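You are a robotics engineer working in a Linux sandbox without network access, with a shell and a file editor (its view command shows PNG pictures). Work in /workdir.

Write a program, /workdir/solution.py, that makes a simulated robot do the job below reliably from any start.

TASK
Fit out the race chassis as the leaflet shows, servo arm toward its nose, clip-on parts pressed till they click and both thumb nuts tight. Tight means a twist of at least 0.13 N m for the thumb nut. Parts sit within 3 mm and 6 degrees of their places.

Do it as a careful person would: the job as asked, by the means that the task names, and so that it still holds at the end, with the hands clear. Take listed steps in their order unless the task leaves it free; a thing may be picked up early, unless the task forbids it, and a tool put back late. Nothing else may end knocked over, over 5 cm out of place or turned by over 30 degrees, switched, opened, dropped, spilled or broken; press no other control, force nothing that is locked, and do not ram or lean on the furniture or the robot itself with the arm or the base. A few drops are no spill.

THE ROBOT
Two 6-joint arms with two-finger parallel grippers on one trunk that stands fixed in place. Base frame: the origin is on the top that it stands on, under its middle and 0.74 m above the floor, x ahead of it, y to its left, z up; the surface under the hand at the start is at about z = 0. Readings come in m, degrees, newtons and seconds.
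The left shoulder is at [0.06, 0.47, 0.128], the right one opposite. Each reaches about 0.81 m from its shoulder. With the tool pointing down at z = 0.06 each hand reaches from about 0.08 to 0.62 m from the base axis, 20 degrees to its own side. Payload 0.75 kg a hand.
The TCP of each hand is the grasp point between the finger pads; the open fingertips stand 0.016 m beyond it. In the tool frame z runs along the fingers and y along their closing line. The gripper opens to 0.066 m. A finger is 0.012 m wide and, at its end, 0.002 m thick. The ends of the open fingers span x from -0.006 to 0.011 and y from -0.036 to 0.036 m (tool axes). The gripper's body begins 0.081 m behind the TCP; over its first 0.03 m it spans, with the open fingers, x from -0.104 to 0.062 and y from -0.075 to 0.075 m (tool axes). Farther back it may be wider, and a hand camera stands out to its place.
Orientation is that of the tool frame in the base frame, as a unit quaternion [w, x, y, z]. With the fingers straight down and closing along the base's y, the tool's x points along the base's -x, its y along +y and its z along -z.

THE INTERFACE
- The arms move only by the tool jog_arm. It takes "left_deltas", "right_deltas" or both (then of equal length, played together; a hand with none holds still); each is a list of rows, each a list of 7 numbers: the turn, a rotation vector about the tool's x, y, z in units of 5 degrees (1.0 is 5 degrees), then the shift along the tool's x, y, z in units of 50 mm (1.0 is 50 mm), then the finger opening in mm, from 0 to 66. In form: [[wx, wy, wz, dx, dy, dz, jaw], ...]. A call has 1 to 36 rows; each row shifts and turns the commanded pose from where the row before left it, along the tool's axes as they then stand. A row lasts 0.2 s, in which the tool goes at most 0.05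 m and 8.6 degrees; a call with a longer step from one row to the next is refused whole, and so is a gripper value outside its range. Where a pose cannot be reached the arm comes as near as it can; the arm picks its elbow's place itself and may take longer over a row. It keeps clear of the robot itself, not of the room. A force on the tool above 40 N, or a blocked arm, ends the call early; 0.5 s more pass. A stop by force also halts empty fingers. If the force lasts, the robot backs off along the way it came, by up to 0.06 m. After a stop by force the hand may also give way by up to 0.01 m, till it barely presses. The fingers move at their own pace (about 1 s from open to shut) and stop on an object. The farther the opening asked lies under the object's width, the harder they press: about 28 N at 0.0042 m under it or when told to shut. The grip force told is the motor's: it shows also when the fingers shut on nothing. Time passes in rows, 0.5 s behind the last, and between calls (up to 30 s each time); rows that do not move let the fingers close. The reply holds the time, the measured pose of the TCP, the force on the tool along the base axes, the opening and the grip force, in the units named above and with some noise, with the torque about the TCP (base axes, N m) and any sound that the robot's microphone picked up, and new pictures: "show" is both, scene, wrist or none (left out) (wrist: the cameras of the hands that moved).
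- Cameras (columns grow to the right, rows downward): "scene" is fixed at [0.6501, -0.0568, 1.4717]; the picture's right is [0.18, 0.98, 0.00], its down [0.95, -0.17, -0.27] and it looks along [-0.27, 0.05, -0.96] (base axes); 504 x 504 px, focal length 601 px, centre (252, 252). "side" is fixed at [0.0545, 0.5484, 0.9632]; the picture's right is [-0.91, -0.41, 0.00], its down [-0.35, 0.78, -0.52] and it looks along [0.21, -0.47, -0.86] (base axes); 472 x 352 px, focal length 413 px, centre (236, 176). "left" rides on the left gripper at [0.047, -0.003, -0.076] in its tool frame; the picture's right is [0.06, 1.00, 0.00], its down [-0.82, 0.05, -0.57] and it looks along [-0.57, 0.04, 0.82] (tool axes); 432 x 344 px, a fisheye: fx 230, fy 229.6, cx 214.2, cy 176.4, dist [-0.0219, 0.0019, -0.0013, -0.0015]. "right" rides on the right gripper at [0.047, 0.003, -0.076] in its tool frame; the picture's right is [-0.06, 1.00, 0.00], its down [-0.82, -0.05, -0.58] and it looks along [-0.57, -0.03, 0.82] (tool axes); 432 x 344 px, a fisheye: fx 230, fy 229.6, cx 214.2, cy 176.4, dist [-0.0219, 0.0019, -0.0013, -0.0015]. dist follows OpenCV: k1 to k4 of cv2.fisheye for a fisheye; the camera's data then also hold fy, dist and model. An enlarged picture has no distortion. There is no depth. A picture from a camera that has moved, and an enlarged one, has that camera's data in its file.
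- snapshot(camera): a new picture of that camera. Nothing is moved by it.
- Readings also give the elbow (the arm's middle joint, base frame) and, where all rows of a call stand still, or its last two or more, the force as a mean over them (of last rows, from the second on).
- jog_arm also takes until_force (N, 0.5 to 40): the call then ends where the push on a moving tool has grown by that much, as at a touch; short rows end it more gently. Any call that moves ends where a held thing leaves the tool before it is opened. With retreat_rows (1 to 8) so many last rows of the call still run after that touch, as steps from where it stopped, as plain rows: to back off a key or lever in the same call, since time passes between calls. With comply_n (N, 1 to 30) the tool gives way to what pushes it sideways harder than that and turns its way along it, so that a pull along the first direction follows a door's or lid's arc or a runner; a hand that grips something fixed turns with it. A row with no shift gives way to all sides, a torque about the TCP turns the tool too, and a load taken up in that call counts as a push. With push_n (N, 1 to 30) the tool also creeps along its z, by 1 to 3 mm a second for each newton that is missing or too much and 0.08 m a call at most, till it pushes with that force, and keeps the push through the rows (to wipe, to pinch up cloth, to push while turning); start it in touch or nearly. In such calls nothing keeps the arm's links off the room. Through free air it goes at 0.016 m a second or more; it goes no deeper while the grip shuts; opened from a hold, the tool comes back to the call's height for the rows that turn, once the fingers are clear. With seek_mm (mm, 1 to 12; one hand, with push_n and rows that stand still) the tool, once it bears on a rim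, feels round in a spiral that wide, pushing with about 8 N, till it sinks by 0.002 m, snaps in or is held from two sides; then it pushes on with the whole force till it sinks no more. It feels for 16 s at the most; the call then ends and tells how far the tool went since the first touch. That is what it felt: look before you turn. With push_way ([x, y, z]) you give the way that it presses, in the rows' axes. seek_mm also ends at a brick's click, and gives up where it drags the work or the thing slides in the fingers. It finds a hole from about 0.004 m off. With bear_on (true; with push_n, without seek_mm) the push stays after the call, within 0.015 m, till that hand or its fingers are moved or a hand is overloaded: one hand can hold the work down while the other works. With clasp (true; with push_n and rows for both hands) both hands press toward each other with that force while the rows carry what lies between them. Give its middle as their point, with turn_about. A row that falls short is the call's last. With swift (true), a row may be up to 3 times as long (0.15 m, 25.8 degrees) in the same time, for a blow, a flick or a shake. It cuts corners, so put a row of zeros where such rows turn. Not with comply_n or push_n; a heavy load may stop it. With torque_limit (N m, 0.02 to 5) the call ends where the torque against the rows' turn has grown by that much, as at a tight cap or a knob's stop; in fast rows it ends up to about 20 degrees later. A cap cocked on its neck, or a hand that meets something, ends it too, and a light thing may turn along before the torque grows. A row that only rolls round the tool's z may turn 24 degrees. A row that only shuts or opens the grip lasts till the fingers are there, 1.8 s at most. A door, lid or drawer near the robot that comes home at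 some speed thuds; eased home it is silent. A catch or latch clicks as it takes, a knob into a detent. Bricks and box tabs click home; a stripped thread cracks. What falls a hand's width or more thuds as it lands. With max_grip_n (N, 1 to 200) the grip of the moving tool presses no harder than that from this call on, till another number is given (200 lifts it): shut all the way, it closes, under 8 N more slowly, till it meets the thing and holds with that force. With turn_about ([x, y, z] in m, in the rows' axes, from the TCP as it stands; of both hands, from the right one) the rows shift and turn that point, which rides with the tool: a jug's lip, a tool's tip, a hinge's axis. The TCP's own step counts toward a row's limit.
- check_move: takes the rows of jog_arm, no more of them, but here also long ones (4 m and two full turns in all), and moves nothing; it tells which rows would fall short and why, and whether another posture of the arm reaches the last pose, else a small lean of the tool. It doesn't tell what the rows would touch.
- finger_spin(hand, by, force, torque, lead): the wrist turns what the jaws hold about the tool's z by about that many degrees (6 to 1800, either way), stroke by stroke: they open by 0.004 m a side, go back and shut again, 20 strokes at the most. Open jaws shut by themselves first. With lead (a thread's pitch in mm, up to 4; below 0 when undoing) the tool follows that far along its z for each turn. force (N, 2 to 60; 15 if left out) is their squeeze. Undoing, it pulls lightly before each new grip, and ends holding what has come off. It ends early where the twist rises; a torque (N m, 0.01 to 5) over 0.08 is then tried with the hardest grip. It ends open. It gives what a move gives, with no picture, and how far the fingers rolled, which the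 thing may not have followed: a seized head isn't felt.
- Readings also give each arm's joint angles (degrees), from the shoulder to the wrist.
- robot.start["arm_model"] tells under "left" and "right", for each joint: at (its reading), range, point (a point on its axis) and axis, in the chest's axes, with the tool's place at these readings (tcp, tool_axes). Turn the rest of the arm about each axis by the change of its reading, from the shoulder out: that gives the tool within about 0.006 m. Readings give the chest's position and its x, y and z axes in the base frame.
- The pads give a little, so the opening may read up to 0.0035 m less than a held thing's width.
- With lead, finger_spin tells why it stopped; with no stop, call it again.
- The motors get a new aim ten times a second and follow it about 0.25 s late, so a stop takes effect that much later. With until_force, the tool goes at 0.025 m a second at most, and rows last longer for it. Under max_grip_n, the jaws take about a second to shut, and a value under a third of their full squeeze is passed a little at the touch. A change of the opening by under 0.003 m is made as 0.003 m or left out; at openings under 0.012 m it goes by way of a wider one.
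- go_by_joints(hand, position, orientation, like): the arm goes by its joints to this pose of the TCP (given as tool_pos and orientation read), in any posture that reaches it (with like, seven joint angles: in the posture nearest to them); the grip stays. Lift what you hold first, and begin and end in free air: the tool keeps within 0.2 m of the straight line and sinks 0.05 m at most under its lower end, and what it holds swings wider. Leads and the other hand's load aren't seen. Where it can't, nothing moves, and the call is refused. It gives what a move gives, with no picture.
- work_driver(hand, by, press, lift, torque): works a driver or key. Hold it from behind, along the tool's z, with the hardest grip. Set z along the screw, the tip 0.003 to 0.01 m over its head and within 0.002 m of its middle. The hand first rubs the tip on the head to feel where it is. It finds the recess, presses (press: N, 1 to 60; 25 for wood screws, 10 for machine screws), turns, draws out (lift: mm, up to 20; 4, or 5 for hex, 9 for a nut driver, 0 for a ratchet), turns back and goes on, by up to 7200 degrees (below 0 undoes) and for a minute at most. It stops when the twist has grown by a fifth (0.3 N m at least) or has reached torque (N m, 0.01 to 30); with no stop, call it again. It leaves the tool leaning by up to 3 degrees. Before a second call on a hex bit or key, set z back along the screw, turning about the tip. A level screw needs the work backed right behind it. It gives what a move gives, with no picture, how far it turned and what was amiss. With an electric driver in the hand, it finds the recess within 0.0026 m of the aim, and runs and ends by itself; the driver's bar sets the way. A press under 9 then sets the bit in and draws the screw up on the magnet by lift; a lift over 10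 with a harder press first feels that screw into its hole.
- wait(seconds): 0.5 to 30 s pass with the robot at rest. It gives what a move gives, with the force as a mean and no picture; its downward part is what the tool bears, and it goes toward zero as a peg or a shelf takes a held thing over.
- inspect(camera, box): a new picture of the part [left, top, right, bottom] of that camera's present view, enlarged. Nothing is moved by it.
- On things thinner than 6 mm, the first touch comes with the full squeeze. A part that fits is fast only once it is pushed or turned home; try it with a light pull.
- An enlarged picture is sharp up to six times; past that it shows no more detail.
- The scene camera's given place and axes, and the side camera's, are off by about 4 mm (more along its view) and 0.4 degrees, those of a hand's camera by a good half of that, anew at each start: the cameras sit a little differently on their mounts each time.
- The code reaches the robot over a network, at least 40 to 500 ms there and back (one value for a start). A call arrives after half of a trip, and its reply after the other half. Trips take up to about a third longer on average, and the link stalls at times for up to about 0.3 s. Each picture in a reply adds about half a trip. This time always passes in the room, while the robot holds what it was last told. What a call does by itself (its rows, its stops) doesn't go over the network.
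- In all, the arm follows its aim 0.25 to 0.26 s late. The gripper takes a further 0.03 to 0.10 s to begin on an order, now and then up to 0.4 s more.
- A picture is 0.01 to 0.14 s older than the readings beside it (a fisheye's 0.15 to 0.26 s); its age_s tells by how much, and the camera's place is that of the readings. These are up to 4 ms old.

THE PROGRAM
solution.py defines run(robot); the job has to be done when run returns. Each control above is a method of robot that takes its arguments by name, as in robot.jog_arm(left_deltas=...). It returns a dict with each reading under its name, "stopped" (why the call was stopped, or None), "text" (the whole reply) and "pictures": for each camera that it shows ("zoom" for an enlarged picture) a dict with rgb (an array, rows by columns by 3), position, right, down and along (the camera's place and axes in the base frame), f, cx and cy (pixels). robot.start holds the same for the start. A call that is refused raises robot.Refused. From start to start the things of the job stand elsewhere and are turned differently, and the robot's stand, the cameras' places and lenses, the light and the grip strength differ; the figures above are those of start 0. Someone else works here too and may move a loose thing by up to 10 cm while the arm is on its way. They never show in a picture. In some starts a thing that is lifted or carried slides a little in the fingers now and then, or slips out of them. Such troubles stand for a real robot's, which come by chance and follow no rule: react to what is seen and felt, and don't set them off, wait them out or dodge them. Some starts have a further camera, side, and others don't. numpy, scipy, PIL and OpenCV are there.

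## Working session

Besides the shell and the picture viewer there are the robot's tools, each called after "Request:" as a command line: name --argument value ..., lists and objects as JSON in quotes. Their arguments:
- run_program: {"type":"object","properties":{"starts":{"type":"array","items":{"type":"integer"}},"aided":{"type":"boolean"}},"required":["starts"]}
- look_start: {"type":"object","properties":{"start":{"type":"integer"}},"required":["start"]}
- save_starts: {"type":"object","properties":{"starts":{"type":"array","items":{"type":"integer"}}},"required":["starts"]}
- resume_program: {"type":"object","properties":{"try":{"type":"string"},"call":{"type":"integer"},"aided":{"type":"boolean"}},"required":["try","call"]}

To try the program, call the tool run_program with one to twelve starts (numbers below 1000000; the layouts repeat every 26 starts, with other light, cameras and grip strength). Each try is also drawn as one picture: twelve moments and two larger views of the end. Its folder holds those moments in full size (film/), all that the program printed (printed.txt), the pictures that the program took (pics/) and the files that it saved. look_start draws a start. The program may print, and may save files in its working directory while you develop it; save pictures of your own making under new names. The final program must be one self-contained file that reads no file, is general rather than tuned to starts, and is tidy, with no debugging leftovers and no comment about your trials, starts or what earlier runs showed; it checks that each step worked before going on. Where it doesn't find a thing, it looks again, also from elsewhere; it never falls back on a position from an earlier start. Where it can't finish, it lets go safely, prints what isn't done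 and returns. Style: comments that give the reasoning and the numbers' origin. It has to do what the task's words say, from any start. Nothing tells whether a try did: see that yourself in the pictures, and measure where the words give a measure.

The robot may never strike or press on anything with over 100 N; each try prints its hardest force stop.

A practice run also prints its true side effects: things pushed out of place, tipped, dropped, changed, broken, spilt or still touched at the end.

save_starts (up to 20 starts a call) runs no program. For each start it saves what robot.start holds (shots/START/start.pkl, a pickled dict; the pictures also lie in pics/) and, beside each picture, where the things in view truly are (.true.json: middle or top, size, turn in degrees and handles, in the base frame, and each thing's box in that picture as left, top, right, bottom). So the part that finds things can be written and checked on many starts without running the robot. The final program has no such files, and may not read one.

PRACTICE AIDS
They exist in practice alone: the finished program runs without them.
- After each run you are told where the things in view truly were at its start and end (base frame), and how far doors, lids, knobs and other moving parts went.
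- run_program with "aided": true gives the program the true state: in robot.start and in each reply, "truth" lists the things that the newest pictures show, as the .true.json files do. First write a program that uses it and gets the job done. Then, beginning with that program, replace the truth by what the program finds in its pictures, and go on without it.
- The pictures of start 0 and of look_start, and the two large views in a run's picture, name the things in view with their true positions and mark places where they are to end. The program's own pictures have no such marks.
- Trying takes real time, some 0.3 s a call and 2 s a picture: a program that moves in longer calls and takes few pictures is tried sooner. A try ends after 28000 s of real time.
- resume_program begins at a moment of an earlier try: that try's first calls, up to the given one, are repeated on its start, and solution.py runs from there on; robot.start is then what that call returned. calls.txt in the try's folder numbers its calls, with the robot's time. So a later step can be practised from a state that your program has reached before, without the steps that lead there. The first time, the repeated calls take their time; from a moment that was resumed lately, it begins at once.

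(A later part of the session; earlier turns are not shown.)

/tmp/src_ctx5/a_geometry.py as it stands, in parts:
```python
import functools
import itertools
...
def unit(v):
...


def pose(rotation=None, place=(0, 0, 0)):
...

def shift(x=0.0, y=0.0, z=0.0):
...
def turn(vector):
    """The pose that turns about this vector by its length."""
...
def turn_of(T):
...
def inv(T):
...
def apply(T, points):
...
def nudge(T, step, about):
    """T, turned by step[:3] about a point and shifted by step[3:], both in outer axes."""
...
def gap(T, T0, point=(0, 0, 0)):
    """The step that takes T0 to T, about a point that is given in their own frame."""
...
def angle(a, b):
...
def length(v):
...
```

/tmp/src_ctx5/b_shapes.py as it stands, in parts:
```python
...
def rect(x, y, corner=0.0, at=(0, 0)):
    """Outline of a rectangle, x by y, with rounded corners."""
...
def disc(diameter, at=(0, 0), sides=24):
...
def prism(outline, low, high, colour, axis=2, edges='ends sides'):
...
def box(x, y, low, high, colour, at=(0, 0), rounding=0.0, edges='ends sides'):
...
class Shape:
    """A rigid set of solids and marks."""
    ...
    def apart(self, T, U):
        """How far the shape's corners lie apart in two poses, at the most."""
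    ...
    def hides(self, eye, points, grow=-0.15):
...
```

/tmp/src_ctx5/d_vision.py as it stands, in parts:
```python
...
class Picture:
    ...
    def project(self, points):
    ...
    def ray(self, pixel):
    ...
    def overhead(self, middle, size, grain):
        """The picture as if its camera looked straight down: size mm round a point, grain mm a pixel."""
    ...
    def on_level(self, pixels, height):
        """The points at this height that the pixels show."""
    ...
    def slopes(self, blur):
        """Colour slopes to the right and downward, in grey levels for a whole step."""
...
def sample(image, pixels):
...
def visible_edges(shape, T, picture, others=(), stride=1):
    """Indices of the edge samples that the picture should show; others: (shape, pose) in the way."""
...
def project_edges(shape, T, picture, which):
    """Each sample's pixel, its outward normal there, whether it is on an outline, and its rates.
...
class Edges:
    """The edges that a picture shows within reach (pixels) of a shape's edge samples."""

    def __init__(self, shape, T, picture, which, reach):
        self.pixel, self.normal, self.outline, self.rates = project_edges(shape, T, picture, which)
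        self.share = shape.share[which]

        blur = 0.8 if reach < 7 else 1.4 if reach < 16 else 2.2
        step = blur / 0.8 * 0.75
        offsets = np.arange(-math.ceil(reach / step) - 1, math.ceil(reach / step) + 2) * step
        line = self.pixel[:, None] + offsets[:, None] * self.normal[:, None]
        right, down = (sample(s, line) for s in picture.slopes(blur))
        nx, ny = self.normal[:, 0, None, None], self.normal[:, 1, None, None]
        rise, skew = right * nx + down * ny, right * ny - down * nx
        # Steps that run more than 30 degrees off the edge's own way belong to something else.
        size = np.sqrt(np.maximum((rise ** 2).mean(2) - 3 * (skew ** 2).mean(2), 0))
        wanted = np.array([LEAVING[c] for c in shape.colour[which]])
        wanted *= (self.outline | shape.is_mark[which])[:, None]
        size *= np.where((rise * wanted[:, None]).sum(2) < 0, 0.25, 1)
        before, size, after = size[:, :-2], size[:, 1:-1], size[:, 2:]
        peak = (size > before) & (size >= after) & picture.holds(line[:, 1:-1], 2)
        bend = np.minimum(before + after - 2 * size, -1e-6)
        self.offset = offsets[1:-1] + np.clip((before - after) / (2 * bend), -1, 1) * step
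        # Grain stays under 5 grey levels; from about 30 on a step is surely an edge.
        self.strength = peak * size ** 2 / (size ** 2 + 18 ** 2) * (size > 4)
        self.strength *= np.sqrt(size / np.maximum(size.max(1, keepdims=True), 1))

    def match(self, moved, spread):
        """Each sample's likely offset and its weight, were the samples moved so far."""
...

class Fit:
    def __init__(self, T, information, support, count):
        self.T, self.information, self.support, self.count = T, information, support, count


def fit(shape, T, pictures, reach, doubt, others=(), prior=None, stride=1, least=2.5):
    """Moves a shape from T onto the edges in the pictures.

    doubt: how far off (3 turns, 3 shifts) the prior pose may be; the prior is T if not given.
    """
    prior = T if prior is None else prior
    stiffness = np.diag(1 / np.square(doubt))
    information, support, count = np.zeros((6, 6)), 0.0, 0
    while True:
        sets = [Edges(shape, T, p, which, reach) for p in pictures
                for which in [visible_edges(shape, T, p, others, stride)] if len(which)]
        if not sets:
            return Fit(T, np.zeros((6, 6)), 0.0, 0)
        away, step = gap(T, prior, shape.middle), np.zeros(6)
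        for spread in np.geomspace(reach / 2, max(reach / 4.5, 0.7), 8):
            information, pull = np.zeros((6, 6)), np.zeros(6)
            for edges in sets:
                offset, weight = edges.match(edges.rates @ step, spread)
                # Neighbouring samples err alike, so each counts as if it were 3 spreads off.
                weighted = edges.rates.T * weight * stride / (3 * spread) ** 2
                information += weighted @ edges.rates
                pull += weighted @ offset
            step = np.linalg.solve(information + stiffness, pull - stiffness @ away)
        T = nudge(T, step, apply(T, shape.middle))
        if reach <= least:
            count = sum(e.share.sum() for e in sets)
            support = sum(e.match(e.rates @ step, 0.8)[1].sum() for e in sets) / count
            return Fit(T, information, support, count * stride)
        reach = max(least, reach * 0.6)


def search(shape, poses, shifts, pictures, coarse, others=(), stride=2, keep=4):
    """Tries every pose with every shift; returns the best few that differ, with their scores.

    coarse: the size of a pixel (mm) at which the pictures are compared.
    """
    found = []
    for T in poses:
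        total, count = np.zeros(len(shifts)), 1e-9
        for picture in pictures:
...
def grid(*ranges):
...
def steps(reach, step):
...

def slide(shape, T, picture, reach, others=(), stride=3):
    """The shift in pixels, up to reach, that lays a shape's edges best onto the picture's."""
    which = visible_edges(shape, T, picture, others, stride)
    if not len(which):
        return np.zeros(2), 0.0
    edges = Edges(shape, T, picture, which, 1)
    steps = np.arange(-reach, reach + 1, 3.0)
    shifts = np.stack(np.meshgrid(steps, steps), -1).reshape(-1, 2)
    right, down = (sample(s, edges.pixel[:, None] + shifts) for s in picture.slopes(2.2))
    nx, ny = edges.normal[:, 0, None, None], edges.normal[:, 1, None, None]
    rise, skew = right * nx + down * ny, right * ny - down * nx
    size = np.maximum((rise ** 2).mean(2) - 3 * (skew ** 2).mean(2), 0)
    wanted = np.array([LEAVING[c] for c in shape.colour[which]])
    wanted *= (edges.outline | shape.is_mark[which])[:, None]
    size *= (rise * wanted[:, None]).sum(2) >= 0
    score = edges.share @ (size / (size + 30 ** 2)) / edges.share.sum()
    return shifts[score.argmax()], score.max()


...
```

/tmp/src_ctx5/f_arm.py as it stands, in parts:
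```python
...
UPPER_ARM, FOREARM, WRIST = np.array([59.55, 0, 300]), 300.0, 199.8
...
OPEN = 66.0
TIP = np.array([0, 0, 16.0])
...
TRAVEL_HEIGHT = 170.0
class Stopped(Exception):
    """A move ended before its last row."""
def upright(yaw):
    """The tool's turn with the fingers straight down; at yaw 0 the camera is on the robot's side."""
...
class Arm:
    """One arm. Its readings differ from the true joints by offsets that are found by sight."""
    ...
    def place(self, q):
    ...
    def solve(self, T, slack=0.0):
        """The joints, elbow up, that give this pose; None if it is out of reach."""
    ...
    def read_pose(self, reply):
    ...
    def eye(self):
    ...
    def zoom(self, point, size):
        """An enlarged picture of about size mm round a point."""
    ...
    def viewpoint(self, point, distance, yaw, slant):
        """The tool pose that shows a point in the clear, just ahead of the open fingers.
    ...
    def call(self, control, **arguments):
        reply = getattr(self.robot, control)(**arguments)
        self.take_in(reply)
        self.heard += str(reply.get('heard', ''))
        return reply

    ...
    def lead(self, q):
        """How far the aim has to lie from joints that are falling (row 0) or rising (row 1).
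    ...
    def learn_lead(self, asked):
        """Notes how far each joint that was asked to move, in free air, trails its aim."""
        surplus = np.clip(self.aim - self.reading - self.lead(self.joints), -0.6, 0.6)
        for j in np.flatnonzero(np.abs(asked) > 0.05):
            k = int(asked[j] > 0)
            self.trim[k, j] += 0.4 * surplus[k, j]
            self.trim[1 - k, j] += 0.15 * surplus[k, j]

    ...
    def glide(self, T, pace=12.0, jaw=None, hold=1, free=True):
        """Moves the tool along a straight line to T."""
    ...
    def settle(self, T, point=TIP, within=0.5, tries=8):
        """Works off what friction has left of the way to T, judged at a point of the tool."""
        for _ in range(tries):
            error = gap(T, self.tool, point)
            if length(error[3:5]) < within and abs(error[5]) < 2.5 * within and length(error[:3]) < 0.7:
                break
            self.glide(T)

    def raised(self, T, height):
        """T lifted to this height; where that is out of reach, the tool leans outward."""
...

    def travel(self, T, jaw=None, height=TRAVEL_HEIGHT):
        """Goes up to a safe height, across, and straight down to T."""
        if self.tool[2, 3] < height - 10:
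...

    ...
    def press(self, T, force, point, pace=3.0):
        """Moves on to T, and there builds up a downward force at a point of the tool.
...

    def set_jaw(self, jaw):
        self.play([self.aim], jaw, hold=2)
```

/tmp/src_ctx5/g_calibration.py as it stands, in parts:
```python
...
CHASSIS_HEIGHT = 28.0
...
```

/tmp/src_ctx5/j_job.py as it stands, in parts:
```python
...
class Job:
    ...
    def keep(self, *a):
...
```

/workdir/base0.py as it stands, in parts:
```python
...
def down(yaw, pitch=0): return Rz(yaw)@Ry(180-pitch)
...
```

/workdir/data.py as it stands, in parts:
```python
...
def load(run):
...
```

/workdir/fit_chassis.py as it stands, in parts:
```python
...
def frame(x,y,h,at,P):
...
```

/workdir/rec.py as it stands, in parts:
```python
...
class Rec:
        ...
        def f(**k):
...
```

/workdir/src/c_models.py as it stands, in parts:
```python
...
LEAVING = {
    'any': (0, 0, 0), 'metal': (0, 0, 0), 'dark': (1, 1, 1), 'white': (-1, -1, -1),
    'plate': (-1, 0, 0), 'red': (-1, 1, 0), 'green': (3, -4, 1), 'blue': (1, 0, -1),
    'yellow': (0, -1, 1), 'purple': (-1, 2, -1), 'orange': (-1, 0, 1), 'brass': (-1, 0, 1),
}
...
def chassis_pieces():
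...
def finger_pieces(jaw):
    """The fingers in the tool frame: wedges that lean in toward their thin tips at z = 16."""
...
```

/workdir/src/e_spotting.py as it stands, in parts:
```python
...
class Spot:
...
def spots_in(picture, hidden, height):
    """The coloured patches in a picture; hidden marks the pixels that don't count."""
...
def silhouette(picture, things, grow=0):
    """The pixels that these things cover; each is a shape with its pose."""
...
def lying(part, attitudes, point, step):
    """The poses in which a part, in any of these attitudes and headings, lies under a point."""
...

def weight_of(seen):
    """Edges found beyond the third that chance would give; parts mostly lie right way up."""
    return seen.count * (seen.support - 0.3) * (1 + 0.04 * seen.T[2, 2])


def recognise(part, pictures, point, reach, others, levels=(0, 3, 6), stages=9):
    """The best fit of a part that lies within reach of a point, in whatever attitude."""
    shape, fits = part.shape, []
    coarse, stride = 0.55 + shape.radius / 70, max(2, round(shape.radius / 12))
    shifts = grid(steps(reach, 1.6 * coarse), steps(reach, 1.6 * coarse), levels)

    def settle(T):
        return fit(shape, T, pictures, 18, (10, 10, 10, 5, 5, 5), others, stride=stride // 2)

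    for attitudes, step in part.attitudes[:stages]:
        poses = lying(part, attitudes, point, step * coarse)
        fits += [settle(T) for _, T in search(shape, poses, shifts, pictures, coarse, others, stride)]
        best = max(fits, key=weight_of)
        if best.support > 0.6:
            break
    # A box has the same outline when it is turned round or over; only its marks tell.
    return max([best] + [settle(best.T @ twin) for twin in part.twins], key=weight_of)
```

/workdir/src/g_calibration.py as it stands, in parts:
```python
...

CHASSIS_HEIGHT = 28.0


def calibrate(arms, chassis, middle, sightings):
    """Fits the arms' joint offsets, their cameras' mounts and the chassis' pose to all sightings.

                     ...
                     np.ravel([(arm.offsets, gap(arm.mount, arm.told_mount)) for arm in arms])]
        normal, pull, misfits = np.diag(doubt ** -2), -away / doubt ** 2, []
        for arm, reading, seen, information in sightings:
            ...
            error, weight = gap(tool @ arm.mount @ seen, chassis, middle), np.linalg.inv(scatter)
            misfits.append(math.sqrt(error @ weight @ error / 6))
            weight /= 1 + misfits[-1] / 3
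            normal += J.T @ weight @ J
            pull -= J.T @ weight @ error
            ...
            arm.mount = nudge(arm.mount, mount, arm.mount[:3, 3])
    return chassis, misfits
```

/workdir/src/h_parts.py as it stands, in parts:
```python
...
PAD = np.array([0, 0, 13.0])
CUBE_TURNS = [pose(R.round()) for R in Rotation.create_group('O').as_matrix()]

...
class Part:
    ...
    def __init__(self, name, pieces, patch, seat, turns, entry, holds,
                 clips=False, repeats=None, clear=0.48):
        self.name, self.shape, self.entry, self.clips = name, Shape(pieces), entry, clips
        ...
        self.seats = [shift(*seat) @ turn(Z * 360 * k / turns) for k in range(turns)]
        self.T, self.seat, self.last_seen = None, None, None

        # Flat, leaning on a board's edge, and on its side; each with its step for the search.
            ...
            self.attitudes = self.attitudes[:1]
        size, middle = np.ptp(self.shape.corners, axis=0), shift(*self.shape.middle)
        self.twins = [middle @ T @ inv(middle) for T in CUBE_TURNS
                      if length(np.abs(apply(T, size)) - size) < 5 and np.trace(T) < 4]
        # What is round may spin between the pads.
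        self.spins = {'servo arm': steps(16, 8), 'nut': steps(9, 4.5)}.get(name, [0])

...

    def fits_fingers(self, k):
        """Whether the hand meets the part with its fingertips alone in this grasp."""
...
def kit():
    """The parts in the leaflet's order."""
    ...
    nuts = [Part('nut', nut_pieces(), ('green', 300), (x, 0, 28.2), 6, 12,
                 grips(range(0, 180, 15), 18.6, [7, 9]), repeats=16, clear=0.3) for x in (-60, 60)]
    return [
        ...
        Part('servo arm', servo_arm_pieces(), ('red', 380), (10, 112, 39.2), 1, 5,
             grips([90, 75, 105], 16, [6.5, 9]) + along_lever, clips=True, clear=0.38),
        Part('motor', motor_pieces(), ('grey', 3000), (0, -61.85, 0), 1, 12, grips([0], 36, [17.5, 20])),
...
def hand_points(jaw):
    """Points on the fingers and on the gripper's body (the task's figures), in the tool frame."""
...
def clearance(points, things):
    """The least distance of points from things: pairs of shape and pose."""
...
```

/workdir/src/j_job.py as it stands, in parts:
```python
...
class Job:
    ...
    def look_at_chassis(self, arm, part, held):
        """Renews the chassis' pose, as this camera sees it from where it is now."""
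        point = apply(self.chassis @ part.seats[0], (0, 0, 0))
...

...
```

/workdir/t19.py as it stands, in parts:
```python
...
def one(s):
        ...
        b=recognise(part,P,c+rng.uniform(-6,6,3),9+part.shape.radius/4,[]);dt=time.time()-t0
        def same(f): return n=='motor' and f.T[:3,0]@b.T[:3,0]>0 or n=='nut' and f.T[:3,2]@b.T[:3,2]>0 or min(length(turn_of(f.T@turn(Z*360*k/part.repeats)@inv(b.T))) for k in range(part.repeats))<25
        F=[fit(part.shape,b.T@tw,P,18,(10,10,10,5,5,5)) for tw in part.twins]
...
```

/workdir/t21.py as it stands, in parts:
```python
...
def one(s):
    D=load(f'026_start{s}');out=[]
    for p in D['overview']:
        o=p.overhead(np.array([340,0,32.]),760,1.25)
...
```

View /workdir/pics/m.png

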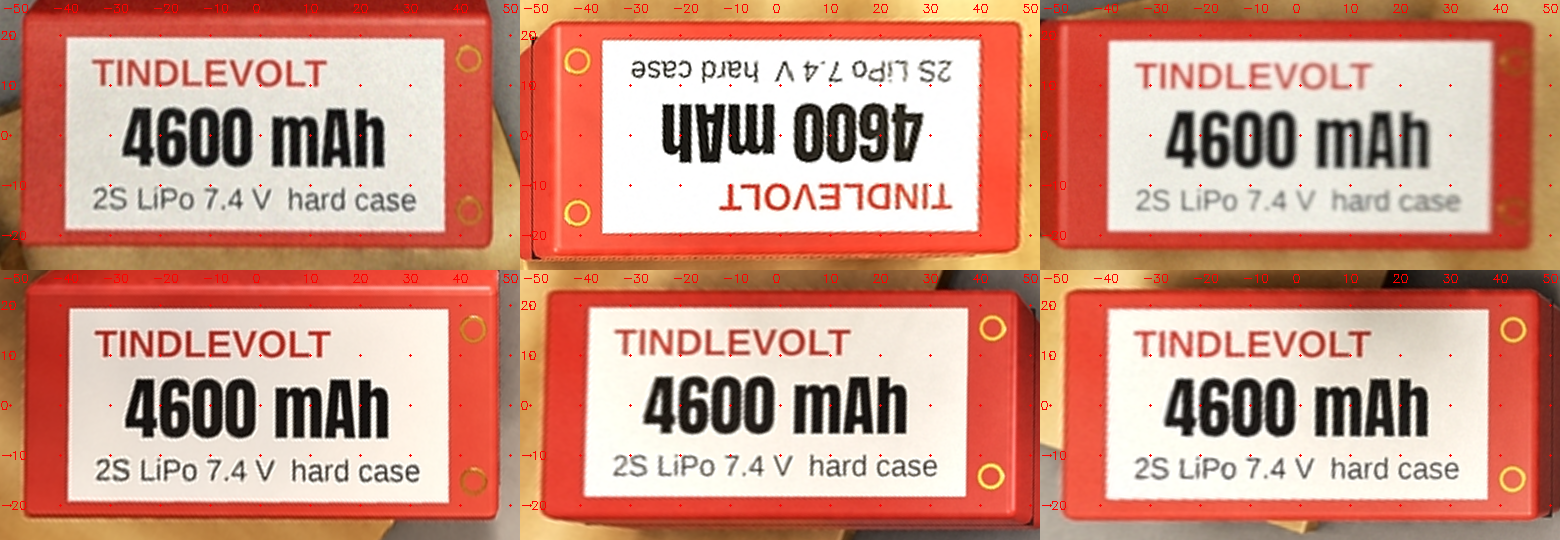

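View /workdir/pics/m2.png

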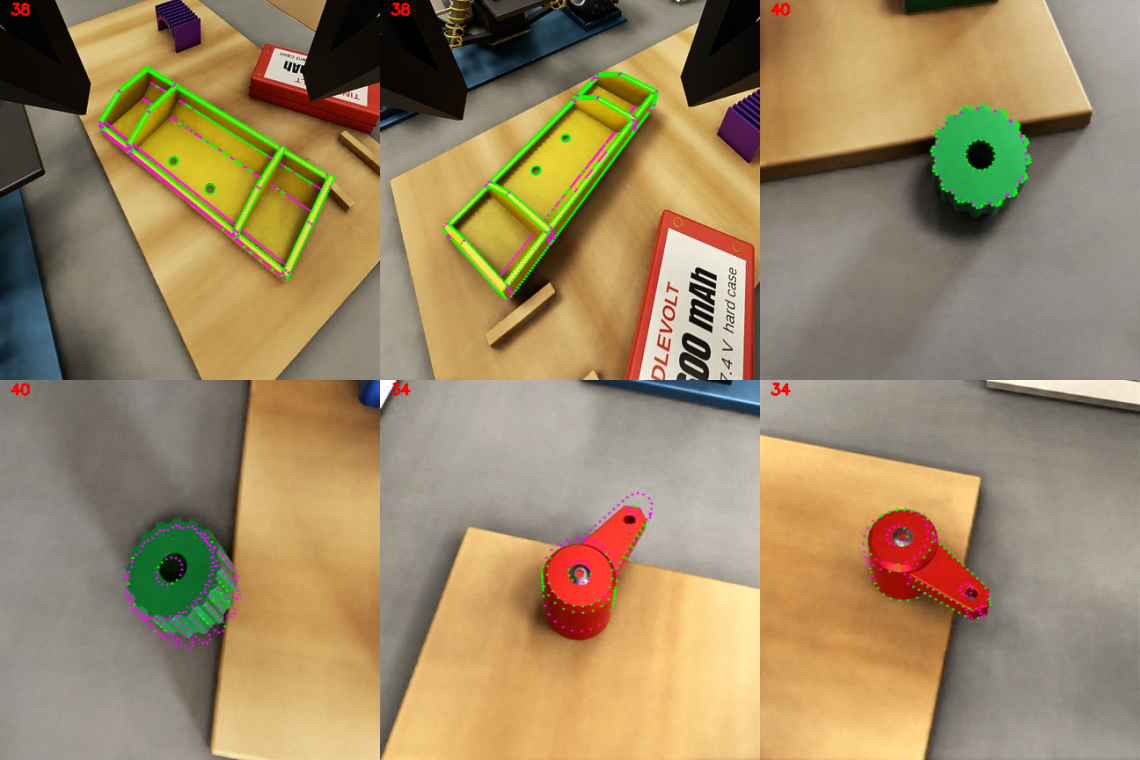

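```bash
cd /workdir; export OMP_NUM_THREADS=1 OPENBLAS_NUM_THREADS=1; python - <<'E'
s=open('src/d_vision.py').read()
a=s.index('class Fit:');b=s.index('def search(')
s=s[:a]+'''class Fit:
    """A pose, how well the edges pin it down, and the share of so many samples that found an edge."""

    def __init__(self, T, information, support, count):
        self.T, self.information, self.support, self.count = T, information, support, count


def fit(shape, T, pictures, reach, doubt, others=(), stride=1, least=2.5):
    """Moves a shape from T onto the edges in the pictures, looking ever less far (reach, pixels).

    doubt: how far off T may be (3 turns, 3 shifts). Views from different postures disagree
    by up to 1.5 mm, so each of several pictures may also drift sideways by itself.
    """
    prior, unknowns = T, 6 + 2 * len(pictures)
    drift_doubt = [(0.5 if len(pictures) > 1 else 1e-3) * p.f / length(apply(T, shape.middle) - p.frame[:3, 3])
                   for p in pictures]
    stiffness = np.diag(np.r_[doubt, np.repeat(drift_doubt, 2)] ** -2.0)
    drifts = np.zeros((len(pictures), 2))
    while True:
        sets = []
        for k, picture in enumerate(pictures):
            which = visible_edges(shape, T, picture, others, stride)
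            if len(which):
                edges = Edges(shape, T, picture, which, reach, drifts[k])
                sets.append((edges, np.c_[edges.rates, np.kron(np.eye(len(pictures))[k], edges.normal)]))
        if not sets:
            return Fit(T, np.zeros((6, 6)), 0.0, 0)
        away, step = np.r_[gap(T, prior, shape.middle), drifts.ravel()], np.zeros(unknowns)
        for spread in np.geomspace(reach / 2, max(reach / 4.5, 0.7), 8):
            information, pull = np.zeros((unknowns, unknowns)), np.zeros(unknowns)
            for edges, rates in sets:
                offset, weight = edges.match(rates @ step, spread)
                # Neighbouring samples err alike, so each counts as if it were 3 spreads off.
                weighted = rates.T * weight * stride / (3 * spread) ** 2
                information += weighted @ rates
                pull += weighted @ offset
            step = np.linalg.solve(information + stiffness, pull - stiffness @ away)
        T = nudge(T, step[:6], apply(T, shape.middle))
        drifts += step[6:].reshape(-1, 2)
        if reach <= least:
            count = sum(edges.share.sum() for edges, _ in sets)
            found = sum(edges.match(rates @ step, 0.8)[1].sum() for edges, rates in sets)
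            return Fit(T, information[:6, :6], found / count, count * stride)
        reach = max(least, reach * 0.6)


'''+s[b:]
s=s.replace('''    def __init__(self, shape, T, picture, which, reach):
        self.pixel, self.normal, self.outline, self.rates = project_edges(shape, T, picture, which)
''','''    def __init__(self, shape, T, picture, which, reach, drift=(0, 0)):
        self.pixel, self.normal, self.outline, self.rates = project_edges(shape, T, picture, which)
        self.pixel += drift
''')
open('src/d_vision.py','w').write(s)
s=open('src/e_spotting.py').read()
s=s[:s.index('def weight_of(')]
s+='''def weight_of(seen):
    """The edges found beyond what chance would give. Parts seldom lie upside down."""
    return seen.count * (seen.support - 0.3) * (1 + 0.2 * min(0.0, seen.T[2, 2]))


def refit(part, T, pictures, others):
    stride = max(1, round(part.shape.radius / 30))
    return fit(part.shape, T, pictures, 18, (10, 10, 10, 5, 5, 5), others, stride)


def lettering(T, pictures):
    """How much redder the battery's label is at its maker's name than diagonally opposite."""
    name = grid(np.arange(-33, 13), np.arange(10, 15), [24.8])
    redness = 0.0
    for picture, sign in itertools.product(pictures, (1, -1)):
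        rgb = sample(picture.rgb, picture.project(apply(T, name * (sign, sign, 1)))[None]).mean((0, 1))
        redness += sign * (rgb[0] - rgb[1])
    return redness


def which_way(part, T, pictures, others):
    """A box has the same outline when it is turned round or over; only its marks tell.

    Returns the best fit, and whether another way round fits nearly as well.
    """
    fits = [refit(part, T @ twin, pictures, others) for twin in part.twins]
    if part.name == 'battery':
        fits = [f for f in fits if f.T[2, 2] < 0.5 or lettering(f.T, pictures) > 0] or fits
    best, *rest = sorted(fits, key=weight_of, reverse=True)
    return best, any(weight_of(f) > 0.88 * weight_of(best) for f in rest)


def recognise(part, pictures, point, reach, others, levels=(0, 3, 6), stages=None):
    """The best fit of a part that lies within reach of a point, in whatever attitude."""
    shape, fits = part.shape, []
    coarse, stride = 0.55 + shape.radius / 70, max(2, round(shape.radius / 12))
    shifts = grid(steps(reach, 1.6 * coarse), steps(reach, 1.6 * coarse), levels)
    for attitudes, step in part.attitudes[:stages]:
        poses = lying(part, attitudes, point, step * coarse)
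        found = search(shape, poses, shifts, pictures, coarse, others, stride)
        fits += [refit(part, T, pictures, others) for _, T in found]
        if max(fits, key=weight_of).support > part.clear + 0.15:
            break
    return max(fits, key=weight_of)
'''
open('src/e_spotting.py','w').write(s)
s=open('src/h_parts.py').read()
a=s.index("        size, middle = np.ptp");b=s.index("        # What is round")
s=s[:a]+'''        # The turns that leave its bounding box nearly as it is, less those that change nothing.
        size, middle = np.ptp(self.shape.corners, axis=0), shift(*self.shape.middle)
        alike = [turn(X * 90 * k) for k in range(4)] if name == 'motor' else [
            turn(Z * 90 * k) for k in range(4) if k * self.repeats % 4 == 0]
        twins = []
        for T in CUBE_TURNS:
            if (length(np.abs(apply(T, size)) - size) < 5
                    and not any(np.allclose(T, twin @ same) for twin in twins for same in alike)):
                twins.append(T)
        self.twins = [middle @ T @ inv(middle) for T in twins]
'''+s[b:]
s=s.replace("CUBE_TURNS = [pose(R.round()) for R in Rotation.create_group('O').as_matrix()]","CUBE_TURNS = sorted((pose(R.round()) for R in Rotation.create_group('O').as_matrix()),\n                    key=lambda T: (-T[2, 2], -T[0, 0]))")
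open('src/h_parts.py','w').write(s)
E
python - <<'E'
s=open('t19.py').read()
a=s.index("        def same");b=s.index("        yaw=")
s=s[:a]+"        b,amb=which_way(part,b.T,P,[]);dt=time.time()-t0\n        second=sorted([0,0]+[weight_of(refit(part,b.T@tw,P,[])) for tw in part.twins])[-2]\n"+s[b:]
open('t19.py','w').write(s)
E
time python t19.py
```

```text
speed controller t 2.9 0.78/0.13 0.77/0.15 0.77/0.17 0.77/0.14 0.76/0.16 0.75/0.16 0.77/0.12 0.78/0.13 0.77/0.11 0.81/0.17
receiver t 0.8 0.85/0.59 0.86/0.58 0.84/0.65 0.81/0.58 0.84/0.69 0.85/0.62 0.81/0.65 0.83/0.65 0.82/0.59 0.87/0.63
servo t 1.9 0.80/0.69 0.76/0.62 0.73/0.65 0.77/0.71 0.77/0.69 0.70/0.69 0.77/0.70 0.71/0.68 0.71/0.66 0.75/0.74
fan t 0.6 0.87/0.43 0.89/0.45 0.88/0.47 0.88/0.46 0.89/0.47 0.75/0.37 0.88/0.44 0.89/0.47 0.88/0.47 0.87/0.44
cover t 0.6 0.81/0.50 0.81/0.55 0.77/0.55 0.77/0.58 0.78/0.53 0.81/0.57 0.82/0.51 0.79/0.56 0.78/0.53 0.82/0.53
servo arm t 1.8 0.76/0.12 0.76/0.12 0.79/0.05 0.74/0.19 0.74/0.14 0.68/0.04 0.68/0.16 0.74/0.23 0.72/0.24 0.76/0.21
motor t 2.4 0.79/0.03 0.77/0.00 0.81/0.16 0.75/0.00 0.80/0.01 0.80/0.05 0.80/0.05 0.78/0.04 0.78/0.00 0.70/0.00
heat sink t 2.0 0.82/0.26 0.80/0.21 0.79/0.21 0.65/0.15 0.80/0.20 0.80/0.21 0.74/0.22 0.79/0.23 0.74/0.23 0.77/0.21
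battery t 1.5 0.81/0.92 0.83/0.97 0.86/0.90 0.85/0.90 0.83/0.95 0.86/0.91 0.81/0.89 0.81/0.99 0.84/0.96 0.80/0.96
brace t 0.7 0.82/0.57 0.77/0.56 0.80/0.54 0.82/0.63 0.66/0.58 0.82/0.60 0.79/0.58 0.80/0.62 0.77/0.59 0.77/0.64
nut t 0.8 0.62/0.60 0.59/0.59 0.62/0.60 0.60/0.60 0.46/0.28 0.57/0.59 0.59/0.59 0.49/0.44 0.55/0.55 0.58/0.59 0.56/0.66 0.56/0.58 0.53/0.54 0.58/0.53 0.56/0.20 0.59/0.59 0.58/0.59 0.53/0.55 0.51/0.14 0.56/0.60
wing t 3.1 0.75/0.59 0.74/0.64 0.70/0.71 0.76/0.66 0.66/0.68 0.66/0.71 0.76/0.57 0.71/0.71 0.72/0.79 0.73/0.66
clamp t 1.2 0.89/0.73 0.83/0.72 0.88/0.73 0.89/0.73 0.84/0.91 0.83/0.91 0.87/0.73 0.85/0.73 0.88/0.73 0.89/0.73
real	2m11.319s
user	3m43.425s
sys	0m3.675s
```

```bash
cd /workdir; python - <<'E'
import pickle,glob,collections,re
C=collections.Counter()
for f in glob.glob('runs/*/log.pkl'):
    try: L=pickle.load(open(f,'rb'))
    except Exception as e: continue
    for e in L[1:]:
        r=e[3] if len(e)>3 else None
        if isinstance(r,dict) and e[0]=='jog_arm':
            for l in r['text'].splitlines():
                if not l.startswith(('left_','right_','chest','clock')): C[re.sub(r'[-\d.]+','#',l)[:230]]+=1
for k,v in C.most_common(22): print(v,k)
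E
grep -n "width\|pressed\|seated" runs/018_start18/printed.txt | cut -c1-150 | awk 'NR%1==0' | grep -v pressed | head -40
```

```text
1107 left joints allow a turn about the tool's z of: [#, #]
538 right joints allow a turn about the tool's z of: [#, #]
87 stops so far: #, the hardest at # N
21 stops so far: #
11 right hand out of reach, approached as far as the arm can: row # (row #: joint # at its end (# is at the shoulder); short by # m and # degrees)
8 heard: snap
8 left hand out of reach, approached as far as the arm can: row # (row #: the arm is stretched; short by # m and # degrees)
3 left hand out of reach, approached as far as the arm can: row # (row #: joint # at its end (# is at the shoulder); short by # m and # degrees)
2 stopped in row # (left hand): the held thing left the tool; the commanded pose is now the measured one
2 stopped in row # (left hand): the force on the tool passed its limit at # N (the readings are from after the stop); the commanded pose is now the measured one
1 right hand out of reach, approached as far as the arm can: row # (row #: the arm would meet the robot's body; short by # m and # degrees)
1 right hand out of reach, approached as far as the arm can: row # (row #: the arm is stretched; short by # m and # degrees)
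1 left hand out of reach, approached as far as the arm can: row # (row #: joint #, # at its end (# is at the shoulder); short by # m and # degrees)
1 stopped in row # (left hand): the arm was blocked (hand on something outside); the commanded pose is now the measured one
1 left hand out of reach, approached as far as the arm can: row # (row #: the arm can't take that pose from this posture; short by # m and # degrees)
1 stopped in row # (right hand): the force on the tool passed its limit at # N (the readings are from after the stop); the commanded pose is now the measured one
22:[51] width 39.2 40.0 33.0
35:[74] seated [-0.32  0.14 -0.37 -0.28  0.2   1.09]
40:[94] width 22.8 24.0 32.8
53:[111] seated [ 1.65 -0.05 -0.27 -0.05  0.64  0.68]
58:[129] width 19.2 20.0 33.1
71:[150] seated [ 0.12  0.66 -0.44 -2.42  0.35 -3.1 ]
76:[166] width 28.8 30.0 32.9
89:[183] seated [-0.14 -0.9  -0.36  0.61 -0.15  0.88]
94:[204] width 37.2 37.7 33.0
107:[225] seated [ 0.87  0.56  0.23 -0.48  0.44  1.56]
112:[242] width 14.4 16.0 33.5
126:[260] seated [-0.48  0.19 -0.34 -0.65 -0.21 -0.42]
131:[278] width 35.2 36.0 33.1
144:[303] seated [ 0.09 -0.67  0.15 -0.08 -0.03 -0.56]
149:[321] width 42.8 44.0 32.7
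165:[341] seated [-0.23 -0.02  0.53  0.02 -0.05 -5.84]
170:[360] width 46.4 47.0 32.5
183:[382] seated [ 0.09  0.76  0.09 -0.63 -0.52 -1.14]
188:[399] width 12.8 13.5 32.8
201:[415] seated [ 0.97 -0.48  0.29 -0.68  0.01 -0.08]
206:[435] width 17.8 18.6 33.1
218:[456] seated [-0.3  -2.21  0.08  0.57 -0.28  6.96]
227:[476] width 17.4 18.6 33.2
239:[496] seated [-1.07 -1.62 -0.17 -0.09 -0.1   6.12]
248:[519] width 1.8 2.6 32.5
261:[539] seated [ 2.45 -0.57  0.27  0.98  0.27  2.34]
266:[556] width 51.2 52.0 32.7
272:[577] width 51.2 52.0 32.8
284:[596] seated [ 0.13 -0.27  0.13 -0.38  1.5   1.92]
```

```bash
cd /workdir; cat > src/i_planning.py <<'E'
# ----------------------------------------------------------------------------
# Planning: which hand takes a part, how, and whether it has to be set down on the way.
# Costs have no unit; 1 is about a lean of 20 degrees at the seat.
# ----------------------------------------------------------------------------

BACK_OFF = 38.0     # from so far before a grasp, the camera sees the whole part past the fingers
EXTRA_LEG = 4.0     # the cost of setting a part down and taking it anew
COLLISION = 100.0


def resting(part, attitude, spot):
    """The pose in which a part, turned thus, lies on the table with its middle over a spot."""
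    low = apply(attitude, part.shape.corners)[:, 2].min()
    return shift(*(spot - apply(attitude, part.shape.middle)[:2]), -low) @ attitude


def tilt_of(T):
    return angle(T[:3, 2], Z)


class Station:
    """A pose of a part, with the things round it, at which a hand takes or leaves it.

    seat: the pose in the chassis' frame, if it is the part's seat.
    onward: the cost of getting from here to the seat.
    """

    def __init__(self, part, T, things, seat=None):
        self.part, self.T, self.things, self.seat = part, T, things, seat
        self.tools, self.known, self.onward = T @ part.grasps, {}, 0.0

    def lean_costs(self, arm, tools):
        """Beyond 56 degrees of lean, the gripper's body comes down to the table."""
        tilts = np.degrees(np.arccos(np.clip(-tools[..., 2, 2], -1, 1)))
        wrists = tools[..., :3, 3] - WRIST * tools[..., :3, 2] - arm.shoulder
        near = (np.linalg.norm(wrists, axis=-1) < length(UPPER_ARM) + FOREARM) & (tilts < 56)
        return np.where(near, (tilts / (30 if self.seat is None else 20)) ** 2, np.inf)

    def judge(self, arm, tool, width):
        """The cost of a tool pose for its tight spots, and the opening to come or go with."""
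        q = arm.solve(tool)
        if self.seat is None:
            plays, away = (14, 7), tool @ shift(z=-20)
        else:
            plays, away = (6, 4), shift(z=self.part.entry + 6) @ tool
        if q is None or arm.solve(away, slack=2) is None:
            return np.inf, None
        options = []
        for rank, play in enumerate(plays):
            jaw = min(OPEN, width + play)
            room = clearance(apply(tool, hand_points(jaw)), self.things)
            options.append((rank + 0.3 * max(0.0, 4 - room) ** 2 + COLLISION * (room < 0.6), jaw))
            if room > 3:
                break
        cost, jaw = min(options)
        if self.seat is None and cost < COLLISION:
            hover = apply(tool @ shift(z=-BACK_OFF), hand_points(OPEN))
            cost += COLLISION * (clearance(hover, self.things) < 2)
        # A nearly stretched elbow places the tool badly, and a wrist near its end leaves no play.
        return cost + (max(0.0, 40 - q[2]) / 10) ** 2 + (max(0.0, abs(q[5]) - 140) / 20) ** 2, jaw

    def cost(self, arm, k):
        if (arm, k) not in self.known:
            self.known[arm, k] = self.judge(arm, self.tools[k], self.part.widths[k])
        return self.known[arm, k][0]


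Move = collections.namedtuple('Move', 'cost arm grasp source target', defaults=[None] * 4)


def best_move(arms, source, targets, limit=COLLISION, dislikes=0.0):
    """The cheapest way to carry a part from one station to any of the others in one grasp."""
    part, best = source.part, Move(limit)
    rough = np.array([[target.lean_costs(arm, target.tools) + target.onward for target in targets]
                      + source.lean_costs(arm, source.tools) for arm in arms]) + part.dislikes + dislikes
    for flat in np.argsort(rough, axis=None):
        a, t, k = np.unravel_index(flat, rough.shape)
        cost = rough[a, t, k]
        if cost >= best.cost:
            break
        if part.fits_fingers(k):
            for station in (source, targets[t]):
                cost += station.cost(arms[a], k) if cost < best.cost else 0
            if cost < best.cost:
                best = Move(cost, arms[a], k, source, targets[t])
    return best


class Route:
    """The ways of a part to its seat: straight, or by way of a spot that both hands reach.

    A part on its side is stood up by taking it with a lean one way and leaving it with a
    lean the other way. If there is no room for that, it is first laid on the spot as it is.
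    """

    def __init__(self, arms, part, things, chassis, spot):
        self.arms, self.part, self.things, self.spot = arms, part, things, spot
        self.seats = [Station(part, chassis @ seat, things, seat) for seat in part.seats]

    def stages(self, attitude, further, limit):
        stations = [Station(self.part, resting(self.part, turn(Z * yaw) @ attitude, self.spot), self.things)
                    for yaw in range(0, 360, 30)]
        for station in stations:
            station.onward = EXTRA_LEG + best_move(self.arms, station, further, limit).cost
        return stations

    @functools.cached_property
    def uprights(self):
        return self.stages(pose(), self.seats, 8)

    def first_move(self, source, dislikes):
        best = best_move(self.arms, source, self.seats, COLLISION, dislikes)
        if best.cost > EXTRA_LEG + 1:
            best = min(best, best_move(self.arms, source, self.uprights, best.cost, dislikes), key=lambda m: m.cost)
        if best.cost > 6 * EXTRA_LEG and tilt_of(source.T) > 60:
            for attitude in self.part.sides if tilt_of(source.T) > 105 else [pose(source.T[:3, :3])]:
                sides = self.stages(attitude, self.uprights, 30)
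                best = min(best, best_move(self.arms, source, sides, best.cost, dislikes), key=lambda m: m.cost)
        return best

    def destination(self, load, planned):
        """Where to take a part as it now lies in the hand: as planned, if that will still do."""
        def cost(station):
            tool = station.T @ inv(load.T)
            return (station.onward + station.lean_costs(load.arm, tool)
                    + station.judge(load.arm, tool, load.width)[0])

        if cost(planned) < COLLISION:
            return planned
        return min([planned] + self.seats + self.uprights, key=cost)
E
cat > src/j_bench.py <<'E'
# ----------------------------------------------------------------------------
# The bench: finding out where everything is. Only the hand cameras are used; the fixed ones
# are too far off to show the small parts, and a beam hides the chassis from one of them.
# ----------------------------------------------------------------------------

class Trouble(Exception):
    """A step didn't work, and has to be tried anew."""


def obstacle(*solids):
    return Shape([prism(outline, low, high, 'any', axis, edges='') for outline, low, high, axis in solids])


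TABLE = obstacle((rect(2000, 2000), -50, 0, 2))
POLE = obstacle((disc(110), 0, 45, 2), (rect(60, 60), 0, 900, 2))
ARM_FOOT = obstacle((disc(220), 0, 45, 2), (disc(160), 45, 220, 2))
# The leaflet leans on its stand behind the jig; this wedge keeps the hand's body off it.
LEAFLET = obstacle(([(205, 45), (275, 280), (370, 45)], -235, 270, 1))
BOARDS = [Shape([box(x, y, 0, 6, 'brass', edges='high')], 4) for x, y in [(270, 160), (320, 176)]]

# Middles of the pictures that cover the boards, and then the bench round them, from the chassis.
NEAR_TILES = [(x, y * side) for side in (1, -1) for x, y in [(-55, 260), (125, 260), (125, 420), (-55, 420)]]
FAR_TILES = [(x, y * side) for side in (-1, 1) for x, y in
             [(180, 570), (30, 570), (-100, 570), (240, 350), (-190, 270), (-200, 90), (30, 90)]]


@functools.cache
def fingers(jaw):
    return Shape(finger_pieces(jaw))


def fingers_of(arm):
    return fingers(round(arm.width)), arm.tool


def unlikeliness(spot, part):
    """How badly a patch's size suits a part. A patch that is cut off may be any amount too small."""
    if spot.colour != part.colour:
        return np.inf
    excess = math.log(spot.area / part.area)
    misfit = abs(excess) if spot.whole else 0.7 + max(excess, -0.3 * excess)
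    # Labels and shadows also pass for grey, so the coloured parts are settled first.
    return misfit + 0.3 * (spot.colour == 'grey')


class Bench:
    def __init__(self, robot):
        self.arms = [Arm(robot, 'left'), Arm(robot, 'right')]
        self.frame, self.chassis = Shape(chassis_pieces(), 3), None
        self.parts, self.boards, self.active = kit(), [], self.arms[1]

    def note(self, *words):  # DEBUG
        pass  # DEBUG
    show = keep = note  # DEBUG

    # What is known

    def place_of(self, part):
        return part.T if part.seat is None else self.chassis @ part.seat

    def objects(self, but=None):
        """The chassis and the parts, each as a shape with its pose."""
        return [(self.frame, self.chassis)] + [(p.shape, self.place_of(p)) for p in self.parts
                                               if p is not but and self.place_of(p) is not None]

    def near(self, point, but=None):
        return [(shape, T) for shape, T in self.objects(but)
                if length(apply(T, shape.middle) - point) < 130 + shape.radius]

    def obstacles(self, but=None, ground=0.0):
        """All that a hand must keep off; ground lifts the table and the boards."""
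        return ([(shape, shift(z=ground) @ T) for shape, T in [(TABLE, pose())] + self.boards]
                + [(POLE, pose()), (LEAFLET, shift(*self.chassis[:2, 3]))]
                + [(ARM_FOOT, shift(*arm.shoulder[:2])) for arm in self.arms] + self.objects(but))

    def missing(self):
        return [part for part in self.parts if self.place_of(part) is None]

    # Getting a view

    def use(self, arm):
        """Only one arm at a time is out over the bench."""
        if self.active is not arm:
            self.park(self.active)
        self.active = arm
        return arm

    @staticmethod
    def park(arm):
        arm.travel(shift(210, -450 * arm.side, 250) @ upright(0), jaw=OPEN)

    def arm_for(self, point):
        return min(self.arms, key=lambda arm: length(point - arm.shoulder))

    def pictures_of(self, arm, point, size, distance, slant, headings):
        """Pictures of a point from these headings (0: from the shoulder), or the nearest to be had."""
        things, pictures = self.obstacles(), []
        bearing = math.degrees(math.atan2(*(point - arm.shoulder)[1::-1]))
        changes = sorted(grid(steps(160, 20), steps(30, 10)), key=lambda c: abs(c[0]) + 2.5 * abs(c[1]))
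        for heading in headings:
            for off, more in changes:
                T = arm.viewpoint(point, distance, bearing + heading + off, slant + more)
                hand = apply(T, hand_points(OPEN))
                # Parts that aren't found yet stand 50 mm high at the most.
                if arm.solve(T) is not None and hand[:, 2].min() > 58 and clearance(hand, things) > 9:
                    stay_low = pictures and abs(point[1] - self.chassis[1, 3]) > 250
                    self.use(arm).travel(T, OPEN, min(TRAVEL_HEIGHT, T[2, 3]) if stay_low else TRAVEL_HEIGHT)
                    pictures.append(arm.zoom(point, size))
                    break
        return pictures

    # The chassis and the boards

    def find_chassis(self, arm):
        """Looks over the middle of the bench, and from elsewhere if the chassis isn't there."""
        for y, yaw, slant in [(0, 55, 40), (0, 30, 30), (-120, 55, 40), (120, 55, 40)]:
            point = np.array([340, y, CHASSIS_HEIGHT])
            T = arm.viewpoint(point, 400, yaw * arm.side, slant)
            if arm.solve(T) is None:
                continue
            arm.travel(T, OPEN)
            picture = arm.zoom(point, 600)
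            yaws = range(0, 360, 5) if self.chassis is None else turn_of(self.chassis)[2] + steps(10, 5)
            found = search(self.frame, [shift(*point) @ turn(Z * a) for a in yaws],
                           grid(steps(100, 4), steps(160, 4), [0]), [picture.overhead(point, 760, 1.25)],
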